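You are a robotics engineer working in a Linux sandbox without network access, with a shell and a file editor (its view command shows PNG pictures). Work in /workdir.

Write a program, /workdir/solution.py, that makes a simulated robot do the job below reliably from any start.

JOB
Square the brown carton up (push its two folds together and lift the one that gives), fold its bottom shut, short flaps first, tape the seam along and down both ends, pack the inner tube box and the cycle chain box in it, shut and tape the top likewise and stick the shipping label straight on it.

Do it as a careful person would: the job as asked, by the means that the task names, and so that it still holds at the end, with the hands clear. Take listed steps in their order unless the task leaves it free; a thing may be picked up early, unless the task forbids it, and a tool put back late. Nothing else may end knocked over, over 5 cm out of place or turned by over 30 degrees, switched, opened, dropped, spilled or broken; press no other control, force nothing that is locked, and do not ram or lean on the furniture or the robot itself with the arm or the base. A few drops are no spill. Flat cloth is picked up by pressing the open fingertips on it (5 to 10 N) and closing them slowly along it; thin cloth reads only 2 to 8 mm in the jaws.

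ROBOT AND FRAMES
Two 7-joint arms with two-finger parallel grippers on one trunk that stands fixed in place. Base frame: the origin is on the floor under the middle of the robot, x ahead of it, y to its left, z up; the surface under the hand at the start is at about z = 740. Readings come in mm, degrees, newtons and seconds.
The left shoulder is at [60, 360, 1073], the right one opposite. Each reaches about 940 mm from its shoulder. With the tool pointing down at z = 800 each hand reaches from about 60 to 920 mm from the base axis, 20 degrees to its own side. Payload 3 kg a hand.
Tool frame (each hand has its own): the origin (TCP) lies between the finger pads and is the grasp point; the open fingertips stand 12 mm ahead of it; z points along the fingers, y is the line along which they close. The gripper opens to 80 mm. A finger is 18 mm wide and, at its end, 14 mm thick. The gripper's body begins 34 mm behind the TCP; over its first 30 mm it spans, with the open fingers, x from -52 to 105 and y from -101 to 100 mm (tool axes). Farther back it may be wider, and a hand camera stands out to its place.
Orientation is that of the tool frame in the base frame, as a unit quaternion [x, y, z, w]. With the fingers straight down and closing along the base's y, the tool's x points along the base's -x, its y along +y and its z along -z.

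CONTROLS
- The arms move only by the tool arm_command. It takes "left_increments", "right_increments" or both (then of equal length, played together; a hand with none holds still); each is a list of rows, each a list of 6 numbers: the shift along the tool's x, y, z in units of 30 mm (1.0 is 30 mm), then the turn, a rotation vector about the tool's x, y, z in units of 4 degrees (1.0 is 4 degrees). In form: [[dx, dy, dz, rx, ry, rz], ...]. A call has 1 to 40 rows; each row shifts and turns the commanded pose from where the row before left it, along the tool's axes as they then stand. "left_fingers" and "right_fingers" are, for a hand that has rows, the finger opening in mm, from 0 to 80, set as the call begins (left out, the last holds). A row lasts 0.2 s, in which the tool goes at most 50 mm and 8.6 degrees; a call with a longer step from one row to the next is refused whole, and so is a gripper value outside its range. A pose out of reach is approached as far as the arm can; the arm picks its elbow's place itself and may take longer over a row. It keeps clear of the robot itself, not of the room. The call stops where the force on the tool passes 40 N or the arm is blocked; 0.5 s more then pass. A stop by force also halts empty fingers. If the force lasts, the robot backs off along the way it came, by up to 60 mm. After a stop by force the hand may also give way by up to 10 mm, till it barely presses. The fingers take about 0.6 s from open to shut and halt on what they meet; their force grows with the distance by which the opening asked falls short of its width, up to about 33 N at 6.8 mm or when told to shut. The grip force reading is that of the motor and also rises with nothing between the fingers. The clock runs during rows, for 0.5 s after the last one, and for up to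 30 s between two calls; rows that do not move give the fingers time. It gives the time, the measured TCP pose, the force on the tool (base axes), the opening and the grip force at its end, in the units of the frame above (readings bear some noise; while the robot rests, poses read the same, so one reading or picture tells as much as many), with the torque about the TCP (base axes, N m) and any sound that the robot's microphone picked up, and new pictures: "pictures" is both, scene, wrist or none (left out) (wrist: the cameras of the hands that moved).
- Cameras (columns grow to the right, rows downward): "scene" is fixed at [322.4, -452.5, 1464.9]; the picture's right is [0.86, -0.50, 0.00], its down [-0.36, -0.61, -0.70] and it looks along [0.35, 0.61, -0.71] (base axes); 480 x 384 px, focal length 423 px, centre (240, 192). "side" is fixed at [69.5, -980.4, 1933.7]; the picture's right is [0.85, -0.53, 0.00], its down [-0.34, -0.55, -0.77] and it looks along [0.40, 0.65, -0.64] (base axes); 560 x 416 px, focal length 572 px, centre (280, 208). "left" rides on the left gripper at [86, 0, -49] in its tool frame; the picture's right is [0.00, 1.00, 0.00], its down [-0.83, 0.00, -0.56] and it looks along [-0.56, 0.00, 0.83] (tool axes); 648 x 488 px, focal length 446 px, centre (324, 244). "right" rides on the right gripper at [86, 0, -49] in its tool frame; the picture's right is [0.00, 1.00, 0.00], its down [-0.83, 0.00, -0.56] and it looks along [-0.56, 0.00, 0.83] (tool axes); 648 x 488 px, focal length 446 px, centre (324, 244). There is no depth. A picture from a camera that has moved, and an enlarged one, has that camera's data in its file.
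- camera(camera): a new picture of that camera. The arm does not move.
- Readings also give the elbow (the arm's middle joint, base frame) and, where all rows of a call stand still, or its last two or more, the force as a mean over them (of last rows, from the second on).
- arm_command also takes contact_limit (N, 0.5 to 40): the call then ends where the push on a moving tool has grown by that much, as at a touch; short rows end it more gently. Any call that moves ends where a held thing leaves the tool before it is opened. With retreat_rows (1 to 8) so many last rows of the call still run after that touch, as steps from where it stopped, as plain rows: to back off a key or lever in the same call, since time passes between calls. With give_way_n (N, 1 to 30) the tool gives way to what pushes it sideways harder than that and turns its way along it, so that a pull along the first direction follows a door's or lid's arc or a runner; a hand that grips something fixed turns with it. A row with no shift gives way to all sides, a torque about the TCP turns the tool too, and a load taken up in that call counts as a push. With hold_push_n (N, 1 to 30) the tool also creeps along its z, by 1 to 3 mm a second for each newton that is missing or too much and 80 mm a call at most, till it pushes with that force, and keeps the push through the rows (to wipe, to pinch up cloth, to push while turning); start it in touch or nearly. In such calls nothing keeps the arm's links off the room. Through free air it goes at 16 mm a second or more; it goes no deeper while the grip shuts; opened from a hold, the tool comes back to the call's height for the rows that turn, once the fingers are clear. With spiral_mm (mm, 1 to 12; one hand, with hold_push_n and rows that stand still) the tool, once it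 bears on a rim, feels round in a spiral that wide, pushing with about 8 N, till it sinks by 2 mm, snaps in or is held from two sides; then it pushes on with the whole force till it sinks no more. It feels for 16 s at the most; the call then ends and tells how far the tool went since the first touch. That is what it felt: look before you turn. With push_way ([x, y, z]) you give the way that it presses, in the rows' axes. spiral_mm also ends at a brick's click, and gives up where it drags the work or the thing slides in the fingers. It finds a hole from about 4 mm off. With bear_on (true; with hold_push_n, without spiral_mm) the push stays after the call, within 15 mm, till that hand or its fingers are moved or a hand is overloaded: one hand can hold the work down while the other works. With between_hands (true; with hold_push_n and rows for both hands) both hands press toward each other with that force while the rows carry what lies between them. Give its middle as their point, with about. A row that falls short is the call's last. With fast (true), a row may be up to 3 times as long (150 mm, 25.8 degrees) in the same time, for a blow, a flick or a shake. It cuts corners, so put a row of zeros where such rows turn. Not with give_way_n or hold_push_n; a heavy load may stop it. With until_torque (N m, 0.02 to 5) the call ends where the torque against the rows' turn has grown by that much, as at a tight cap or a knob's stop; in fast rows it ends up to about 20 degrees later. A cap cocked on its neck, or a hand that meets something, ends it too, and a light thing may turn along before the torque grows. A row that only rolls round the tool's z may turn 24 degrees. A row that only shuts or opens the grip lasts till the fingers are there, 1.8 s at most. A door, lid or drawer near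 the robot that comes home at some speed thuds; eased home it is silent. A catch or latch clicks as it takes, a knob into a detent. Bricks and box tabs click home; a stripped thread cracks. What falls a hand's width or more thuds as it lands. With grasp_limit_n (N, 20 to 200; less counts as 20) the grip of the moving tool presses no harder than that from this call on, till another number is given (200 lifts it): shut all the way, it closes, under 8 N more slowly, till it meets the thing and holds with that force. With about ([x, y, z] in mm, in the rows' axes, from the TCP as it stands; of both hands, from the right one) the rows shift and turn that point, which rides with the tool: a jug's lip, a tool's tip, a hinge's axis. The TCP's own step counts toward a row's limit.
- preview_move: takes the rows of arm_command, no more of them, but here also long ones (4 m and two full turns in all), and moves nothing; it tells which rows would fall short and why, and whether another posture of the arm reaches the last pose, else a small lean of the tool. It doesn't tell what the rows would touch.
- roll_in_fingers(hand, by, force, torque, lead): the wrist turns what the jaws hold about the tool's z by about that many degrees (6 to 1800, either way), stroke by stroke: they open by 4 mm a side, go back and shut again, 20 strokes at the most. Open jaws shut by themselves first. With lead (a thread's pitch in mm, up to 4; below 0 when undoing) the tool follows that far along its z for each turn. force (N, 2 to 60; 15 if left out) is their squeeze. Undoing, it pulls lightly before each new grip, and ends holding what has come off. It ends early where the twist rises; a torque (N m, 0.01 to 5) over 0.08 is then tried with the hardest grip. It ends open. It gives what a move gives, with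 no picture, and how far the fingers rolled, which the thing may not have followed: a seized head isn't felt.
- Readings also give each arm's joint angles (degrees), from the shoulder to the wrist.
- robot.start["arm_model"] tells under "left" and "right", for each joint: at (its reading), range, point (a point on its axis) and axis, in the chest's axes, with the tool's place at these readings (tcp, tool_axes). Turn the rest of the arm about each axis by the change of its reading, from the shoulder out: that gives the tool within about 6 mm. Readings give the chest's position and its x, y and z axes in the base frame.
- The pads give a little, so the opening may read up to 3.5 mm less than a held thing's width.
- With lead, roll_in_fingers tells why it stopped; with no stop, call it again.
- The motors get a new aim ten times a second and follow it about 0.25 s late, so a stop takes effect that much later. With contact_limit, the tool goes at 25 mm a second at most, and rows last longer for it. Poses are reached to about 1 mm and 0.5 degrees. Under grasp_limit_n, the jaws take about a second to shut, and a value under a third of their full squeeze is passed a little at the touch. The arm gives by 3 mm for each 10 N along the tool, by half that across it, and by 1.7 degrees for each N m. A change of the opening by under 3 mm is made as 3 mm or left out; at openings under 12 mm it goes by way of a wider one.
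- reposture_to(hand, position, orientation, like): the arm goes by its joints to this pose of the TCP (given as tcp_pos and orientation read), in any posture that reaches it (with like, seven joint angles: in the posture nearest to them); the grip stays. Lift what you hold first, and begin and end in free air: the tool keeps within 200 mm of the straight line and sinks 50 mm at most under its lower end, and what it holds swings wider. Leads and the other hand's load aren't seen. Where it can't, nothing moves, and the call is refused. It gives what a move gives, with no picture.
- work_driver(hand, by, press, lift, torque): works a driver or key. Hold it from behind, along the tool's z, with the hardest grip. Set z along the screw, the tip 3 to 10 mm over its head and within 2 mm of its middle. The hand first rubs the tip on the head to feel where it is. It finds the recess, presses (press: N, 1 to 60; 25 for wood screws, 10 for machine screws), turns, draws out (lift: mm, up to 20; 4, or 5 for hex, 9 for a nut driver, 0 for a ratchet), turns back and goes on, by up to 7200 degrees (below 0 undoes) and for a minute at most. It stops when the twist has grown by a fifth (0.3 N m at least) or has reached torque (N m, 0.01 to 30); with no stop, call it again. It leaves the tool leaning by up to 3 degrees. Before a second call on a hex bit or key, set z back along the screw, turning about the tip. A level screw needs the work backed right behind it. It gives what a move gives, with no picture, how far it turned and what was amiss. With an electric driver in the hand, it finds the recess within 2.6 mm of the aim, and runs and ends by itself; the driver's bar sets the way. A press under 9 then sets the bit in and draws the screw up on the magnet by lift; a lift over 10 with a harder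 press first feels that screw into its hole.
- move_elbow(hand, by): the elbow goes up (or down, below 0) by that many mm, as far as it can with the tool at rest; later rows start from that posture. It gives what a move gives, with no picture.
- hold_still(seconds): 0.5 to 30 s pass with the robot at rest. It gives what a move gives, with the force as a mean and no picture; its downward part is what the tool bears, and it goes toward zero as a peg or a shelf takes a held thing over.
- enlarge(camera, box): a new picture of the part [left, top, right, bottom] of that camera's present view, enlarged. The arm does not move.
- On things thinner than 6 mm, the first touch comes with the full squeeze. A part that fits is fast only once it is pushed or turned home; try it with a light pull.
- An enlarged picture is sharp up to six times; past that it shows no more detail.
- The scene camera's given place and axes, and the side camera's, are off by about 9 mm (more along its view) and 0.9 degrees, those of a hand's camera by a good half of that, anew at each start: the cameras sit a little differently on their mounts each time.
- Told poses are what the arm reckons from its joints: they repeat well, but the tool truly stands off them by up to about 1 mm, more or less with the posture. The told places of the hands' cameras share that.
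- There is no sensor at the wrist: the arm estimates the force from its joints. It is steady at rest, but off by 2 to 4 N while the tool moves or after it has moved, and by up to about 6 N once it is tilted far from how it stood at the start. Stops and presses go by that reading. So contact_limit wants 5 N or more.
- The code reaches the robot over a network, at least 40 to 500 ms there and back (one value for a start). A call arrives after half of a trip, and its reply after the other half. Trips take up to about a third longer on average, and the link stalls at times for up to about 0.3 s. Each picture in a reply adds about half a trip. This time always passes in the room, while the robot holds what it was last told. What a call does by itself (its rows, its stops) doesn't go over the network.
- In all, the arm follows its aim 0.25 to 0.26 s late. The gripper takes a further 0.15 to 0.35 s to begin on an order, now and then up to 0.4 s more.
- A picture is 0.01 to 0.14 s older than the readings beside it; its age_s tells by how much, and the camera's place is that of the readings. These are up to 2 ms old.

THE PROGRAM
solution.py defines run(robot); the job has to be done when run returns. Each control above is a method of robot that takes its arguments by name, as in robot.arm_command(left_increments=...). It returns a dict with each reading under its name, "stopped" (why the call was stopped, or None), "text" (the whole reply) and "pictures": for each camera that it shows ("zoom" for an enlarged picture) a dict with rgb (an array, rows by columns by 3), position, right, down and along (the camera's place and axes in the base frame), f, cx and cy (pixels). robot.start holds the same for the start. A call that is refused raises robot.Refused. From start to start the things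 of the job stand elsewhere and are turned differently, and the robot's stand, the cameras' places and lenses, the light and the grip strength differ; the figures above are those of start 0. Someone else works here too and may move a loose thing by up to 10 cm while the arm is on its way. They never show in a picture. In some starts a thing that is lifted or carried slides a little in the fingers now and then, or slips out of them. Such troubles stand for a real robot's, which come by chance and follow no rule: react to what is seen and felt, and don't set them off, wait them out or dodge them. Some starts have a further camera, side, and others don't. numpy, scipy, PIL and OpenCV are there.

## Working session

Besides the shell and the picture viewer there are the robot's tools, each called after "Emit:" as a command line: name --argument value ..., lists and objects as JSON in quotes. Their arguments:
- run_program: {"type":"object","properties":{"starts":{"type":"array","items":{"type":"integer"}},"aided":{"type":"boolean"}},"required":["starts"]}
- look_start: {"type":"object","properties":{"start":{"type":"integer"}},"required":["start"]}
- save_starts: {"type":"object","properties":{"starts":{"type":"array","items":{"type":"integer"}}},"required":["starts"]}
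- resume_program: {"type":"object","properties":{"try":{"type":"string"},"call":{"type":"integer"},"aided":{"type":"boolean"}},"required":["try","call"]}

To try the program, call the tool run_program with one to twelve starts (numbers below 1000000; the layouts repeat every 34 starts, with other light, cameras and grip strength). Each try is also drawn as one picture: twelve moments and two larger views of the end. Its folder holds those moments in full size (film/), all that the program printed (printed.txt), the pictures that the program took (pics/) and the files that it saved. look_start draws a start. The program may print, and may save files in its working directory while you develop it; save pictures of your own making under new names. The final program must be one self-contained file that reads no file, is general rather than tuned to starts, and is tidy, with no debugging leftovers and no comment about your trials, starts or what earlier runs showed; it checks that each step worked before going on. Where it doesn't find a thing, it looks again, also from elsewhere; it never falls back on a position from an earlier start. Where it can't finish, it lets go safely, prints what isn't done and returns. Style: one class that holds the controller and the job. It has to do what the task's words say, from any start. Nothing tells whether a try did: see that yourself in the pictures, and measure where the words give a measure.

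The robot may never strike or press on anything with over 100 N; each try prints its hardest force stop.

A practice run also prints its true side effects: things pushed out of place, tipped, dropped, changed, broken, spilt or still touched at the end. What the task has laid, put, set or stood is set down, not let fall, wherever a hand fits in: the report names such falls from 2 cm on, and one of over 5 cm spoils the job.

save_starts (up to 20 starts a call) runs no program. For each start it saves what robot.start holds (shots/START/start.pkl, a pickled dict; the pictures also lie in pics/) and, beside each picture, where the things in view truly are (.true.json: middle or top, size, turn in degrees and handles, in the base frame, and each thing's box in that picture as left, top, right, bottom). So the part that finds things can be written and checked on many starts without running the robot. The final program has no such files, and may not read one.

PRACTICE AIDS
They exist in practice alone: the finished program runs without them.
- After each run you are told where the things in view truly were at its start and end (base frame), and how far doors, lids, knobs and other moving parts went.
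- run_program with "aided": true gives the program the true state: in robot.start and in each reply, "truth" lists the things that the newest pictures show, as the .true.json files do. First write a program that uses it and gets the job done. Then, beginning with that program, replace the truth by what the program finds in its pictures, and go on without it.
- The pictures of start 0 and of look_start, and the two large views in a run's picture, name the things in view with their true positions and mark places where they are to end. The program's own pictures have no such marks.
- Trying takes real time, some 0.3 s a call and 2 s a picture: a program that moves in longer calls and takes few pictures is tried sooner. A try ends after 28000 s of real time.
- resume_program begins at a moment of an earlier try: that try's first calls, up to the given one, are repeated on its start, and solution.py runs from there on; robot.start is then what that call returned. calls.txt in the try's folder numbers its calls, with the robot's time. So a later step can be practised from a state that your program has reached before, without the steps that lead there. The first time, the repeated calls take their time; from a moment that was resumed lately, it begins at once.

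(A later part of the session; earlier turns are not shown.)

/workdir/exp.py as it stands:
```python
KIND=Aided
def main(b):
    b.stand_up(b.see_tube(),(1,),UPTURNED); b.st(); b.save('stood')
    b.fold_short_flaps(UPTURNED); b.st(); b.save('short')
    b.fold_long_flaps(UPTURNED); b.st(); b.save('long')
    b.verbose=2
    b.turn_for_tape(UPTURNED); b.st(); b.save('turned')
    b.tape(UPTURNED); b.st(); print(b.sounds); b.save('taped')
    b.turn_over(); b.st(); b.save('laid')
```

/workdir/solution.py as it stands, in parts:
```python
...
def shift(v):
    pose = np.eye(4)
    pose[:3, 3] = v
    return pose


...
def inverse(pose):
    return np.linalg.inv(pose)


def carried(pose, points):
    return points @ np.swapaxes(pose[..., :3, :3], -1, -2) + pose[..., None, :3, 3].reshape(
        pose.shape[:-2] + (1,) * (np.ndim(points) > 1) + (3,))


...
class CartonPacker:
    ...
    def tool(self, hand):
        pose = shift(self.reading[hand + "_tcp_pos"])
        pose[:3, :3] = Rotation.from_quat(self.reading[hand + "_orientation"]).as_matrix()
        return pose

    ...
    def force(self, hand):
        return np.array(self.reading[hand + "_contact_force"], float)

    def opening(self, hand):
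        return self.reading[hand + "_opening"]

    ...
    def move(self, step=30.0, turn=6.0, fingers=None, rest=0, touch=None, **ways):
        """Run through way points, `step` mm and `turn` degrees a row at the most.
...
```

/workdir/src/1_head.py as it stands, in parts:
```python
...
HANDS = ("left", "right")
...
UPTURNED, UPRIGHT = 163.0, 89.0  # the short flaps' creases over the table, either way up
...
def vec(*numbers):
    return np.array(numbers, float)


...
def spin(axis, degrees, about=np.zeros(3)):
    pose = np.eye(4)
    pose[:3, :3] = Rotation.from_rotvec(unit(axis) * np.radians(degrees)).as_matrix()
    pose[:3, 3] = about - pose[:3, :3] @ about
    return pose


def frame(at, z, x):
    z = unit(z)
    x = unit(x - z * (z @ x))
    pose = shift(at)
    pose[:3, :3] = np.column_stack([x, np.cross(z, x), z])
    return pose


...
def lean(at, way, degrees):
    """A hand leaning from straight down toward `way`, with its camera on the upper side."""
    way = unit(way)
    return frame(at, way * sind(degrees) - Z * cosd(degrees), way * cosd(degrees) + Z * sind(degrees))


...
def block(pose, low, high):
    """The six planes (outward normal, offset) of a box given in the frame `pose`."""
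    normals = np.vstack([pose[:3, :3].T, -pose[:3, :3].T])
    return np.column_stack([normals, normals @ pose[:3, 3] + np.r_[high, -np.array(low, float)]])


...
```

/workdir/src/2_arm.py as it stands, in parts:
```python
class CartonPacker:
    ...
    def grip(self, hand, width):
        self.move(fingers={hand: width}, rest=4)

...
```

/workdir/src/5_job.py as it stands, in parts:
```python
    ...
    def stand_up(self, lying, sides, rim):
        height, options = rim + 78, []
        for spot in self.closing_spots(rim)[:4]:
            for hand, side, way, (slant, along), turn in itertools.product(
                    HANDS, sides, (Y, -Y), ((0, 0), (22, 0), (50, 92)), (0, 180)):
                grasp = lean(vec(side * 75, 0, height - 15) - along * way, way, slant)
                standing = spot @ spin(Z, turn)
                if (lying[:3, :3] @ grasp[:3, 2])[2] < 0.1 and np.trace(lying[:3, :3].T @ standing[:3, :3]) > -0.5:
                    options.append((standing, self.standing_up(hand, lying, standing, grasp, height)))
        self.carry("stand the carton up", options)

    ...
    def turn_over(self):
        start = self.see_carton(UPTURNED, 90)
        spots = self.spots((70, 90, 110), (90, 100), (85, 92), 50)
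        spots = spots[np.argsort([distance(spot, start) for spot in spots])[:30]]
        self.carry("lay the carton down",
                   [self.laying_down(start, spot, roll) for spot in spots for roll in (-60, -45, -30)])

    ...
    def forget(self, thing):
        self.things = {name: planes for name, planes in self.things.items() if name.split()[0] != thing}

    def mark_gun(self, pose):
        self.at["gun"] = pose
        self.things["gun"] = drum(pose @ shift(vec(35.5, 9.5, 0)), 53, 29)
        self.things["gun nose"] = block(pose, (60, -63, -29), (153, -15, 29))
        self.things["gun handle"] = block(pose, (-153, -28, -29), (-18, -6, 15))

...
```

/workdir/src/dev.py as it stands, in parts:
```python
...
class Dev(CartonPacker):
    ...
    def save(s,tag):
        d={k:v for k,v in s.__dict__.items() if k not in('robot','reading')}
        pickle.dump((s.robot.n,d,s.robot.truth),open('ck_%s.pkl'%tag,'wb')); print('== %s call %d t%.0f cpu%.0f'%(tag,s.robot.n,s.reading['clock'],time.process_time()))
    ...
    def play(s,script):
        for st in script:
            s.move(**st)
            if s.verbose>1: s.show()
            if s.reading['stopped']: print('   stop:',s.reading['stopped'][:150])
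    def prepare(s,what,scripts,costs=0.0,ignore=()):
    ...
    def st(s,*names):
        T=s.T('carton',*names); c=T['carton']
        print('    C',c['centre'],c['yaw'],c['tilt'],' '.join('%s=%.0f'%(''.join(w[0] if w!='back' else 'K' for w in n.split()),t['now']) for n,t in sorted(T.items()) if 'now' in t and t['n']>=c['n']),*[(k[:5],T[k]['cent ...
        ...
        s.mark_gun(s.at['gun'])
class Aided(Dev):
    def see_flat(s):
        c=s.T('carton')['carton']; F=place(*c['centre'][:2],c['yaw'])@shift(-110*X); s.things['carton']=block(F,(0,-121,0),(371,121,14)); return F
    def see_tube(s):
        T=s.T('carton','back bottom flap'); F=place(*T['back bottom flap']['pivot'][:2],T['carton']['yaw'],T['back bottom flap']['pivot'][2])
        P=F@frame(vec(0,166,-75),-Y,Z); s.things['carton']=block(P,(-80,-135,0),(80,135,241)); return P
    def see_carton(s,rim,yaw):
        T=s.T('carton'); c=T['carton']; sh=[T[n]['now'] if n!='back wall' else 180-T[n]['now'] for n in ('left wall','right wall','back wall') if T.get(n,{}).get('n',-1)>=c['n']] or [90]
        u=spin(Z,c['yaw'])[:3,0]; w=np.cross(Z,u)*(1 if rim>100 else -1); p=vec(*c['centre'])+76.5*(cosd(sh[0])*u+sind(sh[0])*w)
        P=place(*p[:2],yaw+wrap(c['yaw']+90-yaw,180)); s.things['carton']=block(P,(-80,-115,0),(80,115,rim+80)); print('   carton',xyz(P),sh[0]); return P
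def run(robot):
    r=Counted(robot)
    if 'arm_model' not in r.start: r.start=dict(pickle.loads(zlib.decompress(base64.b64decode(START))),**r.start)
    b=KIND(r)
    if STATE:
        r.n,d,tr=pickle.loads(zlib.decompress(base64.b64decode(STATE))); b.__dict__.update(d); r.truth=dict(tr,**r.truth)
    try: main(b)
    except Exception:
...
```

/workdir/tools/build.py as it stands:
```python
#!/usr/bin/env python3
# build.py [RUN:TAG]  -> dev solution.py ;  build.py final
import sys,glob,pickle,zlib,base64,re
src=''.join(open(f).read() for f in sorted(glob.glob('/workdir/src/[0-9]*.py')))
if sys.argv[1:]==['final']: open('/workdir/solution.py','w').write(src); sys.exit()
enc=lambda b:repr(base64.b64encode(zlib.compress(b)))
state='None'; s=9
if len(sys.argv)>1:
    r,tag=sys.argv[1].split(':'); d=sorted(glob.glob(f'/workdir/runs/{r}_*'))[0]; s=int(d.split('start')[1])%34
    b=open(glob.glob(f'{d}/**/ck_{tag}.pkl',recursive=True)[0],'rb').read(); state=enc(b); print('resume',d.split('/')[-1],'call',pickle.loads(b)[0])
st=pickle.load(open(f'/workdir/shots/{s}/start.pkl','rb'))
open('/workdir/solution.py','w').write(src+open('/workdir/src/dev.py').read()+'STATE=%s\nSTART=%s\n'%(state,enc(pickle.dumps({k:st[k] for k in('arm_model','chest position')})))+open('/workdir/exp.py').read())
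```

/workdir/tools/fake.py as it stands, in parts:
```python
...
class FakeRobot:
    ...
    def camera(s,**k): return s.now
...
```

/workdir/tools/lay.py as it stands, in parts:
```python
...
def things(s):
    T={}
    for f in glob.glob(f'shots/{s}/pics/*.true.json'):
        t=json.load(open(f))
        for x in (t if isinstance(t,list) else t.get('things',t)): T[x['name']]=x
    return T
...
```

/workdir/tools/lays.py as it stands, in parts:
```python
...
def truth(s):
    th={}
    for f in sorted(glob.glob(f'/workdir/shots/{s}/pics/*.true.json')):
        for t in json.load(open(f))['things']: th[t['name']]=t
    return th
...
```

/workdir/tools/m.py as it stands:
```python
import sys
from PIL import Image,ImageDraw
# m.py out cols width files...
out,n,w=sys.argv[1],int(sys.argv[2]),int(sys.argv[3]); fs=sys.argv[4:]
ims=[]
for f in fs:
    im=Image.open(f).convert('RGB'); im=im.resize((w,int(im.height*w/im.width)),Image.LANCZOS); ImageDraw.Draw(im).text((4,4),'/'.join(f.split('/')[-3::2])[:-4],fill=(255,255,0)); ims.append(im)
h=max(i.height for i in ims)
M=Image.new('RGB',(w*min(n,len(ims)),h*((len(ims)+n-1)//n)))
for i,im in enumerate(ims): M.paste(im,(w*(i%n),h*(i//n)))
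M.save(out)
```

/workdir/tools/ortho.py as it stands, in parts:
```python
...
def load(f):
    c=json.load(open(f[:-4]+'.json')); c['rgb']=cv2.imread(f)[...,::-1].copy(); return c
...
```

Emit:
resume_program --try "051_start9" --call 23 --aided true

```text
start 9: the program ran to its end; ended at 138 s after 23 calls; force stops 0; side effects: none; picture: runs/052_start9/film.png
truly, at the start (base frame, mm): brown carton middle [578.0, 195.0, 742.0], turned -90.0 degrees; inner tube box middle [561.0, 505.0, 764.0], turned -116.0 degrees; brown carton inside top [538.0, 195.0, 818.0], turned -90.0 degrees; cycle chain box middle [463.0, 425.0, 756.0], turned -95.0 degrees; shipping label middle [683.0, 435.0, 815.0], turned -90.0 degrees; brown carton back bottom flap middle [494.0, 45.0, 751.0], turned to 0.0 degrees (shut 90.0, open 0.0); brown carton back wall middle [578.0, 45.0, 751.0], turned to 178.0 degrees (shut 90.0, open 0.0); brown carton front bottom flap middle [494.0, 195.0, 742.0], turned to 0.0 degrees (shut 90.0, open 0.0); brown carton left bottom flap middle [498.0, 230.0, 748.0], turned to 0.0 degrees (shut 90.0, open 0.0); brown carton left wall middle [578.0, 230.0, 748.0], turned to 2.0 degrees (shut 90.0, open 0.0); brown carton back top flap middle [662.0, 45.0, 751.0], turned to 0.0 degrees (shut 90.0, open 0.0); brown carton front top flap middle [662.0, 195.0, 742.0], turned to 0.0 degrees (shut 90.0, open 0.0); red tape gun middle [602.0, -183.0, 769.0], turned 5.0 degrees; brown carton left top flap middle [658.0, 230.0, 748.0], turned to 0.0 degrees (shut 90.0, open 0.0)
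truly, at the end (base frame, mm): brown carton middle [492.0, -4.0, 742.0], turned -136.0 degrees; inner tube box middle [561.0, 505.0, 764.0], turned -116.0 degrees; cycle chain box middle [463.0, 425.0, 756.0], turned -95.0 degrees; shipping label middle [683.0, 435.0, 815.0], turned -90.0 degrees; brown carton back top flap middle [513.0, -100.0, 886.0], turned to 0.1 degrees (shut 90.0, open 0.0); brown carton back wall middle [455.0, -39.0, 886.0], turned to 110.0 degrees (shut 90.0, open 0.0); brown carton right top flap middle [448.0, -157.0, 813.0], turned to 0.0 degrees (shut 90.0, open 0.0); brown carton left top flap middle [609.0, -3.0, 815.0], turned to 0.0 degrees (shut 90.0, open 0.0); brown carton right wall middle [392.0, -99.0, 814.0], turned to 70.0 degrees (shut 90.0, open 0.0); brown carton left wall middle [554.0, 55.0, 815.0], turned to 70.0 degrees (shut 90.0, open 0.0); brown carton back bottom flap middle [397.0, 21.0, 886.0], turned to 0.1 degrees (shut 90.0, open 0.0); brown carton left bottom flap middle [499.0, 113.0, 815.0], turned to 0.2 degrees (shut 90.0, open 0.0); brown carton right bottom flap middle [337.0, -41.0, 813.0], turned to 0.0 degrees (shut 90.0, open 0.0); brown carton front top flap middle [550.0, -65.0, 742.0], turned to 0.0 degrees (shut 90.0, open 0.0); red tape gun middle [602.0, -183.0, 769.0], turned 5.0 degrees; brown carton front bottom flap middle [434.0, 57.0, 742.0], turned to 0.0 degrees (shut 90.0, open 0.0)
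truly, parts that move: brown carton back bottom flap turns from 90 (shut) to 0 (open) degrees: 0 at the start, 0 to 0.1 on the way, 0.1 at the end; brown carton back wall turns from 90 (shut) to 0 (open) degrees: 178 at the start, 45 to 178 on the way, 110 at the end; brown carton front bottom flap turns from 90 (shut) to 0 (open) degrees: 0 at the start, -0.1 to 0 on the way, 0 at the end; brown carton left bottom flap turns from 90 (shut) to 0 (open) degrees: 0 at the start, 0 to 0.2 on the way, 0.2 at the end; brown carton left wall turns from 90 (shut) to 0 (open) degrees: 2 at the start, 2 to 135 on the way, 70 at the end; brown carton back top flap turns from 90 (shut) to 0 (open) degrees: 0 at the start, 0 to 0.1 on the way, 0.1 at the end; brown carton front top flap turns from 90 (shut) to 0 (open) degrees: 0 at the start, -0.1 to 0 on the way, 0 at the end; brown carton left top flap turns from 90 (shut) to 0 (open) degrees: 0 at the start, 0 to 0 on the way, 0 at the end
  stand the carton up: option 29/48 score 19.1 cpu 0.3 #26
    C [492.0, -4.0, 742.0] -136.0 0 Kbf=0 Ktf=0 Kw=105 fbf=0 ftf=0 lbf=0 ltf=0 lw=75 rbf=0 rtf=0 rw=75
== stood call 34 t106 cpu14
   carton (529,-71,740|-46) 74.8
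  fold the short flaps: option 0/1 score 9.3 cpu 0.1 #38
    C [492.0, -4.0, 742.0] -136.0 0 Kbf=0 Ktf=0 Kw=110 fbf=0 ftf=0 lbf=0 ltf=0 lw=70 rtf=0
== short call 44 t136 cpu14
   carton (523,-74,740|-46) 70.0
  FAILED fold the long flaps [-99. -99. -99. -99.]
    left: | no posture
    right: | arm 13 q4 14@66/68 own 200@0 miss 0
  File "solution.py", line 900, in fold_long_flaps
    self.play(options[self.prepare("fold the long flaps", options, ignore=("carton",))])
                      ~~~~~~~~~~~~^^^^^^^^^^^^^^^^^^^^^^^^^^^^^^^^^^^^^^^^^^^^^^^^^^^^
  File "solution.py", line 987, in prepare
    try: i=CartonPacker.prepare(s,what,scripts,costs,ignore)
           ~~~~~~~~~~~~~~~~~~~~^^^^^^^^^^^^^^^^^^^^^^^^^^^^^
  File "solution.py", line 447, in prepare
    raise RuntimeError("the arms find no way to " + what)
RuntimeError: the arms find no way to fold the long flaps

 #45 L [ 639   35 1034] F[ 0 -1  2] o60 R [ 418 -177 1034] F[ 0  4 -4] o60 
0.4, 143.3, 10.2, 19.1]
right_elbow: [9.8, -463.9, 1379.0]
left joints allow a turn about the tool's z of: [300.0, -60.0]
right joints allow a turn about the tool's z of: [130.0, -290.0]
chest position: [0.3, -0.0, 1073.2]
chest axes: [[1.0, 0.0, -0.0002], [0.0, 1.0, -0.0001], [0.0002, 0.0001, 1.0]]
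```

```bash
cd /workdir && python3 - <<'E'
p='src/5_job.py'; s=open(p).read()
s=s.replace("""            for hand, side, way, (slant, along), turn in itertools.product(
                    HANDS, sides, (Y, -Y), ((0, 0), (22, 0), (50, 92)), (0, 180)):
                grasp = lean(vec(side * 75, 0, height - 15) - along * way, way, slant)
""","""            for hand, side, way, slant, turn in itertools.product(HANDS, sides, (Y, -Y), (0, 22), (0, 180)):
                grasp = lean(vec(side * 75, 0, height - 15), way, slant)
""")
open(p,'w').write(s)
E
python3 tools/build.py 051:squared
```

```text
resume 051_start9 call 23
```

Emit:
resume_program --try "051_start9" --call 23 --aided true

```text
start 9: the program ran to its end; ended at 340 s after 96 calls; force stops 0; side effects: none; picture: runs/053_start9/film.png
truly, at the start (base frame, mm): brown carton middle [578.0, 195.0, 742.0], turned -90.0 degrees; inner tube box middle [561.0, 505.0, 764.0], turned -116.0 degrees; brown carton inside top [538.0, 195.0, 818.0], turned -90.0 degrees; cycle chain box middle [463.0, 425.0, 756.0], turned -95.0 degrees; shipping label middle [683.0, 435.0, 815.0], turned -90.0 degrees; brown carton back bottom flap middle [494.0, 45.0, 751.0], turned to 0.0 degrees (shut 90.0, open 0.0); brown carton back wall middle [578.0, 45.0, 751.0], turned to 178.0 degrees (shut 90.0, open 0.0); brown carton front bottom flap middle [494.0, 195.0, 742.0], turned to 0.0 degrees (shut 90.0, open 0.0); brown carton left bottom flap middle [498.0, 230.0, 748.0], turned to 0.0 degrees (shut 90.0, open 0.0); brown carton left wall middle [578.0, 230.0, 748.0], turned to 2.0 degrees (shut 90.0, open 0.0); brown carton back top flap middle [662.0, 45.0, 751.0], turned to 0.0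 degrees (shut 90.0, open 0.0); brown carton front top flap middle [662.0, 195.0, 742.0], turned to 0.0 degrees (shut 90.0, open 0.0); red tape gun middle [602.0, -183.0, 769.0], turned 5.0 degrees; brown carton left top flap middle [658.0, 230.0, 748.0], turned to 0.0 degrees (shut 90.0, open 0.0)
truly, at the end (base frame, mm): inner tube box middle [561.0, 505.0, 764.0], turned -116.0 degrees; brown carton inside top [568.0, 23.0, 901.0], turned 173.0 degrees; cycle chain box middle [463.0, 425.0, 756.0], turned -95.0 degrees; shipping label middle [683.0, 435.0, 815.0], turned -90.0 degrees; red tape gun middle [625.0, -239.0, 769.0], turned 1.0 degrees; brown carton back wall middle [565.0, -54.0, 861.0], turned to 87.6 degrees (shut 90.0, open 0.0); brown carton back top flap middle [565.0, -54.0, 778.0], turned to 1.0 degrees (shut 90.0, open 0.0); brown carton front bottom flap middle [573.0, 61.0, 907.0], turned to 90.1 degrees (shut 90.0, open 0.0); hub cone middle [588.0, -365.0, 747.0], turned -90.0 degrees; brown carton back bottom flap middle [569.0, -17.0, 907.0], turned to 90.1 degrees (shut 90.0, open 0.0); planet pinion middle [488.0, -365.0, 745.0], turned -76.0 degrees; axle nut middle [663.0, -365.0, 744.0], turned -90.0 degrees; brown carton right bottom flap middle [498.0, 33.0, 903.0], turned to 89.8 degrees (shut 90.0, open 0.0); brown carton left bottom flap middle [644.0, 12.0, 903.0], turned to 89.8 degrees (shut 90.0, open 0.0); brown carton left wall middle [682.0, 8.0, 861.0], turned to 92.4 degrees (shut 90.0, open 0.0); brown carton left top flap middle [682.0, 8.0, 782.0], turned to 0.0 degrees (shut 90.0, open 0.0)
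truly, parts that move: brown carton back bottom flap turns from 90 (shut) to 0 (open) degrees: 0 at the start, -2 to 90.3 on the way, 90.1 at the end; brown carton back wall turns from 90 (shut) to 0 (open) degrees: 178 at the start, 87.5 to 178 on the way, 87.6 at the end; brown carton front bottom flap turns from 90 (shut) to 0 (open) degrees: 0 at the start, -0.2 to 90.3 on the way, 90.1 at the end; brown carton left bottom flap turns from 90 (shut) to 0 (open) degrees: 0 at the start, 0 to 116 on the way, 89.8 at the end; brown carton left wall turns from 90 (shut) to 0 (open) degrees: 2 at the start, 2 to 92.5 on the way, 92.4 at the end; brown carton back top flap turns from 90 (shut) to 0 (open) degrees: 0 at the start, -0.1 to 1.7 on the way, 1 at the end; brown carton front top flap turns from 90 (shut) to 0 (open) degrees: 0 at the start, -0.1 to 1.9 on the way, 1.5 at the end; brown carton left top flap turns from 90 (shut) to 0 (open) degrees: 0 at the start, 0 to 0 on the way, 0 at the end
 R [ 564 -203  969] F[ 1  0 -4] o22 
  tape the seam: option 0/9 score 18.2 cpu 0.8 #96
 #97 L [543  24 986] F[1 0 2] o70 R [ 825  -12 1155] F[-2  1 -9] o22 
 #98 L [544  23 923] F[ 0  0 12] o69 R [ 824  -12 1156] F[-1  1 -8] o22 
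 #99 L [544  23 923] F[ 1  0 11] o69 R [ 809  -10 1023] F[ 1  1 -4] o22 
 #100 L [544  23 923] F[ 0  0 12] o69 R [ 782   -8 1024] F[ 5  0 -6] o22 ['rip']
 #101 L [544  23 923] F[-1  0 12] o69 R [ 781   -8 1057] F[ 6  0 -6] o22 ['rip', 'rip', 'rip']
 #102 L [544  24 923] F[ 0  0 11] o69 R [ 736   -1 1103] F[-2  1 -8] o22 ['rip', 'rip', 'rip']
 #103 L [544  23 922] F[ 0  0 11] o69 R [ 735    0 1091] F[-1  4 -1] o22 ['rip', 'rip', 'rip']
 #104 L [544  23 922] F[ 1  0 11] o69 R [ 701    3 1091] F[1 2 2] o22 ['rip', 'rip', 'rip']
 #105 L [ 591  250 1110] F[ 0 -1  0] o70 R [ 702    3 1091] F[ 0  1 -1] o22 ['rip', 'rip', 'rip']
 #107 L [ 591  251 1110] F[0 0 2] o70 R [ 367   44 1072] F[-2  2 -4] o22 ['rip', 'rip', 'rip']
 #108 L [570  82 939] F[1 0 2] o70 R [ 367   45 1072] F[ 0  2 -4] o22 ['rip', 'rip', 'rip']
 #109 L [570  82 924] F[-6  0 25] o70 R [ 366   44 1072] F[ 0  1 -5] o22 ['rip', 'rip', 'rip']
 #110 L [570  82 924] F[-6  0 25] o70 R [ 327   50 1048] F[ 0  2 -5] o22 ['rip', 'rip', 'rip']
 #111 L [570  82 924] F[-6  0 26] o70 R [ 340   48 1048] F[-4  0 -6] o22 ['rip', 'rip', 'rip']
 #112 L [571  82 924] F[-6  0 25] o70 R [ 341   48 1014] F[-5  3 -5] o22 ['rip', 'rip', 'rip']
 #113 L [572  82 924] F[-3  0 25] o70 R [ 374   45 1033] F[-8  3 -5] o22 ['rip', 'rip', 'snap']
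 #114 L [ 584  192 1049] F[ 0 -1  2] o70 R [ 347   47 1167] F[ 1  3 -7] o22 ['rip', 'rip', 'snap']
  put the tape gun back: option 0/1 score 18.7 cpu 0.0 #117
  File "solution.py", line 931, in put_gun_back
    self.play(script)
    ~~~~~~~~~^^^^^^^^
  File "solution.py", line 978, in play
    s.move(**st)
    ~~~~~~^^^^^^
  File "solution.py", line 261, in move
    raise RuntimeError("a move fell short: %s" % (stopped or "out of reach"))
RuntimeError: a move fell short: stopped in row 7 (right hand): the held thing left the tool; the commanded pose is now the measured one

 #118 L [ 584  191 1049] F[0 2 0] o70 R [ 566 -203  852] F[ 1 -1 -1] o0 ['rip', 'rip', 'snap']
 [259.1, -417.0, 1326.1]
right joints allow a turn about the tool's z of: [100.0, -260.0]
chest position: [-0.0, 0.1, 1073.0]
chest axes: [[1.0, -0.0001, 0.0], [0.0001, 1.0, 0.0], [0.0, 0.0, 1.0]]
stopped in row 7 (right hand): the held thing left the tool; the commanded pose is now the measured one
```

```bash
cd /workdir && head -40 runs/053_start9/printed.txt | cut -c1-170; ls runs/053_start9/film; tail -12 runs/053_start9/calls.txt
```

```text
  stand the carton up: option 3/32 score 8.2 cpu 0.7 #26
   stop: stopped in row 7 (left hand): the force on the tool changed by as much as was asked; the commanded pose now lies on the row's line, as far along as th
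    C [539.0, 96.0, 861.0] -105.0 90 Kbf=-0 Ktf=0 Kw=97 fbf=0 ftf=0 lbf=0 ltf=0 lw=83 rbf=0 rtf=0 rw=83
== stood call 34 t107 cpu13
   carton (610,67,740|-15) 82.9
  fold the short flaps: option 0/1 score 19.7 cpu 0.1 #38
    C [537.0, 86.0, 861.0] -105.0 90 Kbf=-0 Kw=90 fbf=0 ftf=0 lbf=69 ltf=0 lw=90 rbf=69 rtf=0 rw=90
== short call 44 t135 cpu13
   carton (611,66,740|-15) 89.6
  fold the long flaps: option 2/4 score 16.6 cpu 0.7 #48
    C [537.0, 87.0, 861.0] -105.0 90 Kbf=53 Ktf=1 Kw=90 fbf=52 ftf=1 lbf=87 ltf=0 lw=90 rbf=87 rtf=0 rw=90
== long call 71 t210 cpu14
   carton (611,67,740|-15) 90.0
  turn the carton: option 10/21 score 18.8 cpu 0.4 #76
 #77 L [561 216 999] F[ 1  0 -1] o36 R [661 -82 999] F[ 0 -1 -1] o36 
 #78 L [561 216 899] F[-1 -1  2] o36 R [661 -82 899] F[ 2 -1 -1] o36 
 #79 L [572 187 898] F[-4 18  3] o37 R [653 -54 899] F[  4 -19  -1] o37 
 #80 L [682  84 912] F[21  8  2] o37 R [458 -38 907] F[-20 -10  -1] o37 
 #81 L [682  84 902] F[21  7  4] o37 R [459 -37 899] F[-17  -9   5] o37 
 #82 L [708  96 898] F[2 1 1] o36 R [432 -56 899] F[ 1 -2 -3] o36 
 #83 L [708  96 999] F[2 1 1] o36 R [432 -55 999] F[ 1 -1 -3] o36 
    C [576.0, 97.0, 861.0] 173.0 90 Kbf=53 Ktf=2 Kw=88 fbf=52 ftf=0 lbf=89 ltf=0 lw=92 rbf=89 rtf=0 rw=92
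== turned call 84 t244 cpu19
   carton (570,21,740|83) 92.4
  take the tape gun: option 0/1 score 20.0 cpu 0.1 #87
 #88 L [708  96 999] F[1 0 1] o36 R [ 565 -203  879] F[ 2 -1 -1] o60 
 #89 L [708  96 999] F[1 0 2] o36 R [ 566 -203  769] F[ 0 -1 -1] o60 
 #90 L [708  96 999] F[1 0 1] o36 R [ 566 -203  769] F[ 0 -1 -2] o22 
 #91 L [708  96 999] F[1 0 1] o36 R [ 564 -203  969] F[ 1  0 -4] o22 
  tape the seam: option 0/9 score 18.2 cpu 0.8 #96
 #97 L [543  24 986] F[1 0 2] o70 R [ 825  -12 1155] F[-2  1 -9] o22 
 #98 L [544  23 923] F[ 0  0 12] o69 R [ 824  -12 1156] F[-1  1 -8] o22 
 #99 L [544  23 923] F[ 1  0 11] o69 R [ 809  -10 1023] F[ 1  1 -4] o22 
 #100 L [544  23 923] F[ 0  0 12] o69 R [ 782   -8 1024] F[ 5  0 -6] o22 ['rip']
 #101 L [544  23 923] F[-1  0 12] o69 R [ 781   -8 1057] F[ 6  0 -6] o22 ['rip', 'rip', 'rip']
 #102 L [544  24 923] F[ 0  0 11] o69 R [ 736   -1 1103] F[-2  1 -8] o22 ['rip', 'rip', 'rip']
 #103 L [544  23 922] F[ 0  0 11] o69 R [ 735    0 1091] F[-1  4 -1] o22 ['rip', 'rip', 'rip']
 #104 L [544  23 922] F[ 1  0 11] o69 R [ 701    3 1091] F[1 2 2] o22 ['rip', 'rip', 'rip']
 #105 L [ 591  250 1110] F[ 0 -1  0] o70 R [ 702    3 1091] F[ 0  1 -1] o22 ['rip', 'rip', 'rip']
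 #107 L [ 591  251 1110] F[0 0 2] o70 R [ 367   44 1072] F[-2  2 -4] o22 ['rip', 'rip', 'rip']
00_67s.png
01_90s.png
02_107s.png
03_126s.png
04_144s.png
05_162s.png
06_185s.png
07_210s.png
08_238s.png
09_269s.png
10_306s.png
11_340s.png
108 312.4 s arm_command
109 314.4 s arm_command
110 318.5 s arm_command
111 320.2 s arm_command
112 322.8 s arm_command
113 325.6 s arm_command
114 329.8 s arm_command
115 333.1 s reposture_to
116 335.6 s reposture_to
117 337.2 s reposture_to
118 339.3 s arm_command
119 339.6 s camera
```

View /workdir/runs/053_start9/film.png

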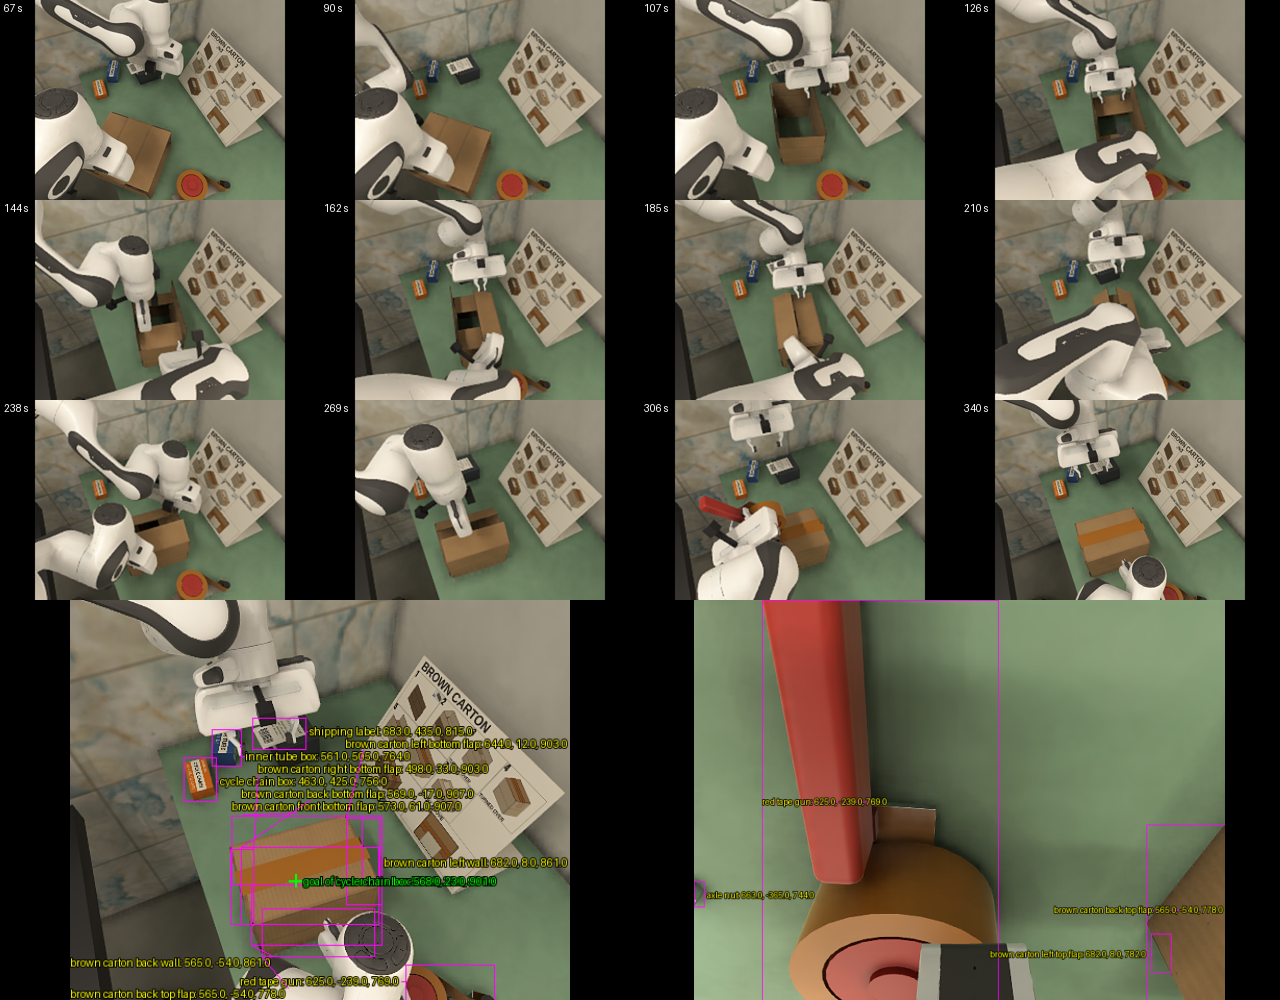

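```bash
cd /workdir
cat > exp.py <<'E'
KIND=Aided
def main(b):
    def g(tag):
        a=b.robot.camera(camera='right'); t=b.robot.truth['red tape gun']; T=b.tool('right')
        print(tag,'tcp',T[:3,3],'gun in tool',carried(inverse(T),vec(*t['centre'])),t['yaw'],t['tilt'],t['n'],b.robot.n,'open',b.opening('right'),b.reading['right_finger_force'],b.force('right'),b.reading['right_ft_torque'])
    g('start'); b.robot.camera(camera='side')
    T=b.tool('right')
    for h in (40,80,110,140,170,195):
        b.move(right=[shift(-h*Z)@T],step=8); g(h)
E
python3 tools/build.py 053:turned; sed -i 's/^STATE=.*/STATE=None/' solution.py
```

```text
resume 053_start9 call 84
```

Emit:
resume_program --try "053_start9" --call 117 --aided true

```text
start 9: the program ran to its end; ended at 350 s after 14 calls; force stops 0; side effects: spares gun is still touched; picture: runs/054_start9/film.png
truly, at the start (base frame, mm): brown carton middle [578.0, 195.0, 742.0], turned -90.0 degrees; inner tube box middle [561.0, 505.0, 764.0], turned -116.0 degrees; brown carton inside top [538.0, 195.0, 818.0], turned -90.0 degrees; cycle chain box middle [463.0, 425.0, 756.0], turned -95.0 degrees; shipping label middle [683.0, 435.0, 815.0], turned -90.0 degrees; brown carton back bottom flap middle [494.0, 45.0, 751.0], turned to 0.0 degrees (shut 90.0, open 0.0); brown carton back wall middle [578.0, 45.0, 751.0], turned to 178.0 degrees (shut 90.0, open 0.0); brown carton front bottom flap middle [494.0, 195.0, 742.0], turned to 0.0 degrees (shut 90.0, open 0.0); brown carton left bottom flap middle [498.0, 230.0, 748.0], turned to 0.0 degrees (shut 90.0, open 0.0); brown carton left wall middle [578.0, 230.0, 748.0], turned to 2.0 degrees (shut 90.0, open 0.0); brown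 carton back top flap middle [662.0, 45.0, 751.0], turned to 0.0 degrees (shut 90.0, open 0.0); brown carton front top flap middle [662.0, 195.0, 742.0], turned to 0.0 degrees (shut 90.0, open 0.0); red tape gun middle [602.0, -183.0, 769.0], turned 5.0 degrees; brown carton left top flap middle [658.0, 230.0, 748.0], turned to 0.0 degrees (shut 90.0, open 0.0)
truly, at the end (base frame, mm): inner tube box middle [561.0, 505.0, 764.0], turned -116.0 degrees; brown carton inside top [567.0, 22.0, 901.0], turned 173.0 degrees; cycle chain box middle [463.0, 425.0, 756.0], turned -95.0 degrees; shipping label middle [683.0, 435.0, 815.0], turned -90.0 degrees; red tape gun middle [603.0, -183.0, 773.0], turned 5.0 degrees; brown carton back top flap middle [564.0, -54.0, 778.0], turned to 0.8 degrees (shut 90.0, open 0.0); hub cone middle [588.0, -365.0, 747.0], turned -90.0 degrees; brown carton back wall middle [564.0, -55.0, 861.0], turned to 87.7 degrees (shut 90.0, open 0.0); planet pinion middle [488.0, -365.0, 745.0], turned -76.0 degrees; brown carton front bottom flap middle [572.0, 61.0, 907.0], turned to 90.1 degrees (shut 90.0, open 0.0); planet pinion middle [496.0, -420.0, 745.0], turned -83.0 degrees; brown carton back bottom flap middle [569.0, -17.0, 907.0], turned to 90.2 degrees (shut 90.0, open 0.0); brown carton right bottom flap middle [497.0, 32.0, 903.0], turned to 89.9 degrees (shut 90.0, open 0.0); brown carton left bottom flap middle [643.0, 12.0, 903.0], turned to 89.9 degrees (shut 90.0, open 0.0); brown carton left top flap middle [681.0, 9.0, 782.0], turned to 0.0 degrees (shut 90.0, open 0.0); brown carton left wall middle [681.0, 9.0, 861.0], turned to 92.3 degrees (shut 90.0, open 0.0)
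truly, parts that move: brown carton back bottom flap turns from 90 (shut) to 0 (open) degrees: 0 at the start, -2 to 90.3 on the way, 90.2 at the end; brown carton back wall turns from 90 (shut) to 0 (open) degrees: 178 at the start, 87.5 to 178 on the way, 87.7 at the end; brown carton front bottom flap turns from 90 (shut) to 0 (open) degrees: 0 at the start, -0.3 to 90.3 on the way, 90.1 at the end; brown carton left bottom flap turns from 90 (shut) to 0 (open) degrees: 0 at the start, 0 to 116 on the way, 89.9 at the end; brown carton left wall turns from 90 (shut) to 0 (open) degrees: 2 at the start, 2 to 92.5 on the way, 92.3 at the end; brown carton back top flap turns from 90 (shut) to 0 (open) degrees: 0 at the start, -0.1 to 1.8 on the way, 0.8 at the end; brown carton front top flap turns from 90 (shut) to 0 (open) degrees: 0 at the start, 0 to 2.2 on the way, 1.5 at the end; brown carton left top flap turns from 90 (shut) to 0 (open) degrees: 0 at the start, 0 to 0 on the way, 0 at the end
start tcp [ 565.4 -203.4  968.4] gun in tool [-39.2  17.2   0.5] 5.0 1 1 1 open 22.1 34.1 [ 1.1 -1.9 -5.3] [0.24, 0.51, 0.2]
40 tcp [ 565.1 -202.7  928.9] gun in tool [-39.4  16.4   1.1] 5.0 1 4 4 open 22.1 34.1 [ 2.5  0.  -5.1] [-0.11, 0.69, 0.07]
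80 tcp [ 565.8 -203.   888.6] gun in tool [-38.7  16.8   0.8] 5.0 1 6 6 open 22.1 34.1 [ 2.3 -2.8 -3.6] [0.17, 0.66, 0.01]
110 tcp [ 566.  -202.5  858.5] gun in tool [-38.6  17.3   0.7] 5.0 1 8 8 open 22.1 34.3 [ 0.9 -0.6 -7.3] [-0.05, 0.5, 0.07]
140 tcp [ 565.4 -203.3  828.8] gun in tool [-39.2  17.1   1. ] 5.0 1 10 10 open 22.1 34.2 [ 0.8  0.4 -7.3] [-0.37, 0.4, 0.09]
170 tcp [ 566.1 -203.4  798.5] gun in tool [-38.5  17.2   0.7] 5.0 1 12 12 open 22.1 34.6 [ 1.5 -1.6 -6.9] [0.06, 0.22, -0.03]
195 tcp [ 565.7 -203.3  774.1] gun in tool [-38.9  17.1   1.3] 5.0 1 14 14 open 22.1 33.8 [ 2.1 -0.1 -4.7] [-0.12, 0.56, 0.05]
```

```bash
cd /workdir
python3 - <<'E'
import json
for t in json.load(open('shots/9/pics/000_side.true.json'))[:16] if isinstance(json.load(open('shots/9/pics/000_side.true.json')),list) else json.load(open('shots/9/pics/000_side.true.json')).items(): print(t)
E
ls runs/053_start9/pics | tail -8
```

```text
('time_s', 0.0)
('things', [{'name': 'brown carton', 'centre': [578.0, 195.0, 742.0], 'size': [220.0, 91.0, 4.0], 'yaw': -90.0, 'tilt': 0, 'foot_top_z': [740.0, 743.0]}, {'name': 'inner tube box', 'centre': [561.0, 505.0, 764.0], 'size': [115.0, 52.0, 48.0], 'yaw': -116.0, 'tilt': 0, 'foot_top_z': [740.0, 788.0], 'box': [260, 155, 294, 192]}, {'name': 'brown carton inside', 'top': [538.0, 195.0, 818.0], 'size': [208.0, 138.0], 'yaw': -90.0}, {'name': 'cycle chain box', 'centre': [463.0, 425.0, 756.0], 'size': [100.0, 54.0, 32.0], 'yaw': -95.0, 'tilt': 0, 'foot_top_z': [740.0, 772.0], 'box': [230, 173, 255, 205]}, {'name': 'shipping label', 'centre': [683.0, 435.0, 815.0], 'size': [76.0, 114.0, 0.0], 'yaw': -90.0, 'tilt': 0, 'foot_top_z': [814.0, 816.0], 'box': [292, 172, 331, 194]}, {'name': 'brown carton back bottom flap', 'centre': [494.0, 45.0, 751.0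], 'handles': [[464.0, 10.0, 751.0]], 'moves': 'turns', 'axis': [0.0, -1.0, 0.0], 'pivot': [532.0, 45.0, 751.0], 'now': 0.0, 'shut_open': [90.0, 0.0], 'box': [203, 257, 247, 326]}, {'name': 'brown carton back wall', 'centre': [578.0, 45.0, 751.0], 'moves': 'turns', 'axis': [-1.0, 0.0, 0.0], 'pivot': [578.0, -65.0, 749.0], 'now': 178.0, 'shut_open': [90.0, 0.0], 'box': [230, 260, 278, 333]}, {'name': 'brown carton front bottom flap', 'centre': [494.0, 195.0, 742.0], 'handles': [[464.0, 231.0, 742.0]], 'moves': 'turns', 'axis': [0.0, 1.0, 0.0], 'pivot': [532.0, 195.0, 742.0], 'now': 0.0, 'shut_open': [90.0, 0.0], 'box': [222, 220, 246, 261]}, {'name': 'brown carton left bottom flap', 'centre': [498.0, 230.0, 748.0], 'handles': [[468.0, 206.0, 749.0]], 'moves': 'turns', 'axis': [0.0, -1.0, 0.03], 'pivot': [536.0, 230.0, 748.0], 'now': 0.0, 'shut_open': [90.0, 0.0], 'box': [223, 220, 258, 260]}, {'name': 'brown carton left wall', 'centre': [578.0, 230.0, 748.0], 'moves': 'turns', 'axis': [-1.0, 0.0, 0.0], 'pivot': [578.0, 155.0, 749.0], 'now': 2.0, 'shut_open': [90.0, 0.0], 'box': [249, 222, 285, 264]}, {'name': 'brown carton back top flap', 'centre': [662.0, 45.0, 751.0], 'handles': [[692.0, 45.0, 751.0]], 'moves': 'turns', 'axis': [0.0, 1.0, 0.0], 'pivot': [624.0, 45.0, 751.0], 'now': 0.0, 'shut_open': [90.0, 0.0], 'box': [264, 266, 303, 336]}, {'name': 'brown carton front top flap', 'centre': [662.0, 195.0, 742.0], 'handles': [[692.0, 195.0, 742.0]], 'moves': 'turns', 'axis': [0.0, -1.0, 0.0], 'pivot': [624.0, 195.0, 742.0], 'now': 0.0, 'shut_open': [90.0, 0.0], 'box': [278, 231, 310, 287]}, {'name': 'red tape gun', 'centre': [602.0, -183.0, 769.0], 'size': [307.0, 125.0, 58.0], 'yaw': 5.0, 'tilt': 0, 'foot_top_z': [740.0, 798.0], 'handles': [[510.0, -208.0, 769.0]], 'box':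 [184, 343, 306, 402]}, {'name': 'brown carton left top flap', 'centre': [658.0, 230.0, 748.0], 'handles': [[688.0, 230.0, 748.0]], 'moves': 'turns', 'axis': [0.0, 1.0, -0.03], 'pivot': [620.0, 230.0, 748.0], 'now': 0.0, 'shut_open': [90.0, 0.0], 'box': [277, 227, 309, 268]}])
097_side.json
097_side.png
111_side.json
111_side.png
112_side.json
112_side.png
151_side.json
151_side.png
```

```bash
cd /workdir && python3 - <<'E'
p='src/dev.py'; s=open(p).read()
s=s.replace("""class Aided(Dev):
""","""class Aided(Dev):
    def box_pose(s):
        '''frame: centre of the box, y along length, z toward the top flaps'''
        n0=s.robot.n
        for cam in ('side','scene'): s.robot.camera(camera=cam)
        T=s.robot.truth; A=[]; B=[]
        for w,p in (('front',(76,0)),('back',(-76,0)),('left',(0,-111)),('right',(0,111))):
            h=46 if p[0] else 42
            for k,f,z in ((w+' wall' if w!='front' else 'carton','centre',0),(w+' top flap','pivot',h),(w+' bottom flap','pivot',-h)):
                if T.get(k,{}).get('n',-1)>n0: A.append((*p,z)); B.append(T[k][f])
        A=np.array(A,float); B=np.array(B,float); R,e=Rotation.align_vectors(B-B.mean(0),A-A.mean(0))
        P=shift(B.mean(0)-R.apply(A.mean(0))); P[:3,:3]=R.as_matrix(); print('   box',P[:3,3],'y',P[:3,1]*100,'z',P[:3,2]*100,'n',len(A),'rms %.1f'%(e/len(A)**.5)); return P
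    def see_laid(s):
        P=s.box_pose()@shift(-48*Z)
        if P[2,1]>0: P=P@spin(Z,180)
        s.things['carton']=block(P,(-80,-115,0),(80,115,169)); return P
""")
open(p,'w').write(s)
E
cat > exp.py <<'E'
KIND=Aided
def main(b):
    b.mark_gun(b.at['gun']); T=b.tool('right'); b.aim={h:b.tool(h) for h in HANDS}; b.robot.n=117
    b.move(right=[shift(-180*Z)@T,shift(-199*Z)@T],step=8); b.grip('right',50); b.move(right=[shift(-60*Z)@T])
    b.st(); b.save('taped'); b.verbose=2
    b.turn_over(); b.st(); b.save('laid')
    P=b.see_laid(); print(b.at['carton'],P)
    b.stand_up(P,(1,-1),UPRIGHT); b.st(); b.box_pose(); b.save('upright')
    for k,n,top,along in (('blue','inner tube box',24,-40),('orange','cycle chain box',16,45)):
        C=b.see_carton(UPRIGHT,0); G=b.at[k]; opts=[]
        for hand,f1,f2 in itertools.product(HANDS,(1,-1),(1,-1)):
            g=frame(carried(G,Z*(top-3)),-Z,f1*G[:3,0]); r=C@frame(vec(30*np.sign(along),along,140),-Z,f2*Y)
            opts.append([{hand:[shift(100*Z)@g],'fingers':{hand:80}},{hand:[g],'step':12},{'fingers':{hand:45},'rest':4},{hand:[shift(230*Z)@g,shift(110*Z)@r],'step':25},{hand:[r],'step':12},{'fingers':{hand:62},'rest':4},{hand:[shift(110*Z)@r],'step':20}])
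        b.play(opts[b.prepare('pack',opts,ignore=('carton',k))]); b.forget(k); b.st(n); print(b.sounds[-3:])
    b.save('packed')
E
python3 tools/build.py 053:turned
```

```text
resume 053_start9 call 84
```

Emit:
resume_program --try "053_start9" --call 117 --aided true

```text
start 9: the program ran to its end; ended at 373 s after 15 calls; force stops 1, the hardest at 48 N; side effects: none; picture: runs/055_start9/film.png
truly, at the start (base frame, mm): brown carton middle [578.0, 195.0, 742.0], turned -90.0 degrees; inner tube box middle [561.0, 505.0, 764.0], turned -116.0 degrees; brown carton inside top [538.0, 195.0, 818.0], turned -90.0 degrees; cycle chain box middle [463.0, 425.0, 756.0], turned -95.0 degrees; shipping label middle [683.0, 435.0, 815.0], turned -90.0 degrees; brown carton back bottom flap middle [494.0, 45.0, 751.0], turned to 0.0 degrees (shut 90.0, open 0.0); brown carton back wall middle [578.0, 45.0, 751.0], turned to 178.0 degrees (shut 90.0, open 0.0); brown carton front bottom flap middle [494.0, 195.0, 742.0], turned to 0.0 degrees (shut 90.0, open 0.0); brown carton left bottom flap middle [498.0, 230.0, 748.0], turned to 0.0 degrees (shut 90.0, open 0.0); brown carton left wall middle [578.0, 230.0, 748.0], turned to 2.0 degrees (shut 90.0, open 0.0); brown carton back top flap middle [662.0, 45.0, 751.0], turned to 0.0 degrees (shut 90.0, open 0.0); brown carton front top flap middle [662.0, 195.0, 742.0], turned to 0.0 degrees (shut 90.0, open 0.0); red tape gun middle [602.0, -183.0, 769.0], turned 5.0 degrees; brown carton left top flap middle [658.0, 230.0, 748.0], turned to 0.0 degrees (shut 90.0, open 0.0)
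truly, at the end (base frame, mm): brown carton middle [549.0, 162.0, 861.0], turned 160.0 degrees; inner tube box middle [561.0, 505.0, 764.0], turned -116.0 degrees; brown carton inside top [523.0, 90.0, 901.0], turned 160.0 degrees; cycle chain box middle [463.0, 425.0, 756.0], turned -95.0 degrees; shipping label middle [683.0, 435.0, 815.0], turned -90.0 degrees; brown carton back wall middle [503.0, 16.0, 861.0], turned to 87.7 degrees (shut 90.0, open 0.0); brown carton front bottom flap middle [536.0, 127.0, 907.0], turned to 90.0 degrees (shut 90.0, open 0.0); brown carton back bottom flap middle [516.0, 52.0, 907.0], turned to 90.2 degrees (shut 90.0, open 0.0); brown carton left bottom flap middle [595.0, 63.0, 903.0], turned to 89.9 degrees (shut 90.0, open 0.0); brown carton right bottom flap middle [457.0, 116.0, 903.0], turned to 89.9 degrees (shut 90.0, open 0.0); brown carton back top flap middle [503.0, 16.0, 778.0], turned to 1.1 degrees (shut 90.0, open 0.0); brown carton left wall middle [631.0, 51.0, 861.0], turned to 92.3 degrees (shut 90.0, open 0.0); brown carton front top flap middle [549.0, 163.0, 778.0], turned to -0.7 degrees (shut 90.0, open 0.0); brown carton right wall middle [420.0, 127.0, 861.0], turned to 92.3 degrees (shut 90.0, open 0.0); brown carton left top flap middle [631.0, 51.0, 782.0], turned to -0.0 degrees (shut 90.0, open 0.0); red tape gun middle [603.0, -183.0, 769.0], turned 5.0 degrees
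truly, parts that move: brown carton back bottom flap turns from 90 (shut) to 0 (open) degrees: 0 at the start, 0 to 90.2 on the way, 90.2 at the end; brown carton back wall turns from 90 (shut) to 0 (open) degrees: 178 at the start, 87.7 to 178 on the way, 87.7 at the end; brown carton front bottom flap turns from 90 (shut) to 0 (open) degrees: 0 at the start, 0 to 90.1 on the way, 90 at the end; brown carton left bottom flap turns from 90 (shut) to 0 (open) degrees: 0 at the start, 0 to 89.9 on the way, 89.9 at the end; brown carton left wall turns from 90 (shut) to 0 (open) degrees: 2 at the start, 2 to 92.3 on the way, 92.3 at the end; brown carton back top flap turns from 90 (shut) to 0 (open) degrees: 0 at the start, 0 to 1.1 on the way, 1.1 at the end; brown carton front top flap turns from 90 (shut) to 0 (open) degrees: 0 at the start, -0.9 to 1.9 on the way, -0.7 at the end; brown carton left top flap turns from 90 (shut) to 0 (open) degrees: 0 at the start, 0 to 0 on the way, -0 at the end
    C [576.0, 99.0, 861.0] 173.0 90 Kbf=90 Ktf=1 Kw=88 fbf=90 ftf=2 lbf=90 ltf=0 lw=92 rbf=90 rw=92
== taped call 121 t346 cpu1
   carton (570,23,740|83) 92.3
  lay the carton down: option 87/90 score 17.0 cpu 1.0 #127
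 #128 L [565 126 966] F[0 1 4] o50 R [540 -77 966] F[ 0  1 -3] o50 
 #129 L [566 127 865] F[ 0 -1  4] o50 R [540 -76 866] F[ 0  1 -3] o50 
 #130 L [565 119 865] F[ 3 28  4] o50 R [542 -66 865] F[ -6 -28   1] o50 
  File "solution.py", line 888, in carry
    self.play(scripts[chosen])
    ~~~~~~~~~^^^^^^^^^^^^^^^^^
  File "solution.py", line 978, in play
    s.move(**st)
    ~~~~~~^^^^^^
  File "solution.py", line 261, in move
    raise RuntimeError("a move fell short: %s" % (stopped or "out of reach"))
RuntimeError: a move fell short: stopped in row 26 (left hand): the force on the tool passed its limit at 48 N (the readings are from after the stop); the commanded pose is now the measured one

 #131 L [574 166 927] F[-1 -1  1] o50 R [516 -10 910] F[ 2  2 -2] o50 
0.5, 0.2, 1072.9]
chest axes: [[1.0, 0.0007, -0.0008], [-0.0007, 1.0, 0.0001], [0.0008, -0.0001, 1.0]]
stops so far: 1, the hardest at 48 N
stopped in row 26 (left hand): the force on the tool passed its limit at 48 N (the readings are from after the stop); the commanded pose is now the measured one
```

```bash
cd /workdir && ls runs/055_start9/film; python3 tools/m.py v/b.png 3 480 $(ls runs/055_start9/film/* | tail -5) $(ls runs/055_start9/pics/*side.png | tail -1)
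```

```text
00_335s.png
01_335s.png
02_353s.png
03_353s.png
04_353s.png
05_353s.png
06_372s.png
07_372s.png
08_372s.png
09_372s.png
10_373s.png
11_373s.png
```

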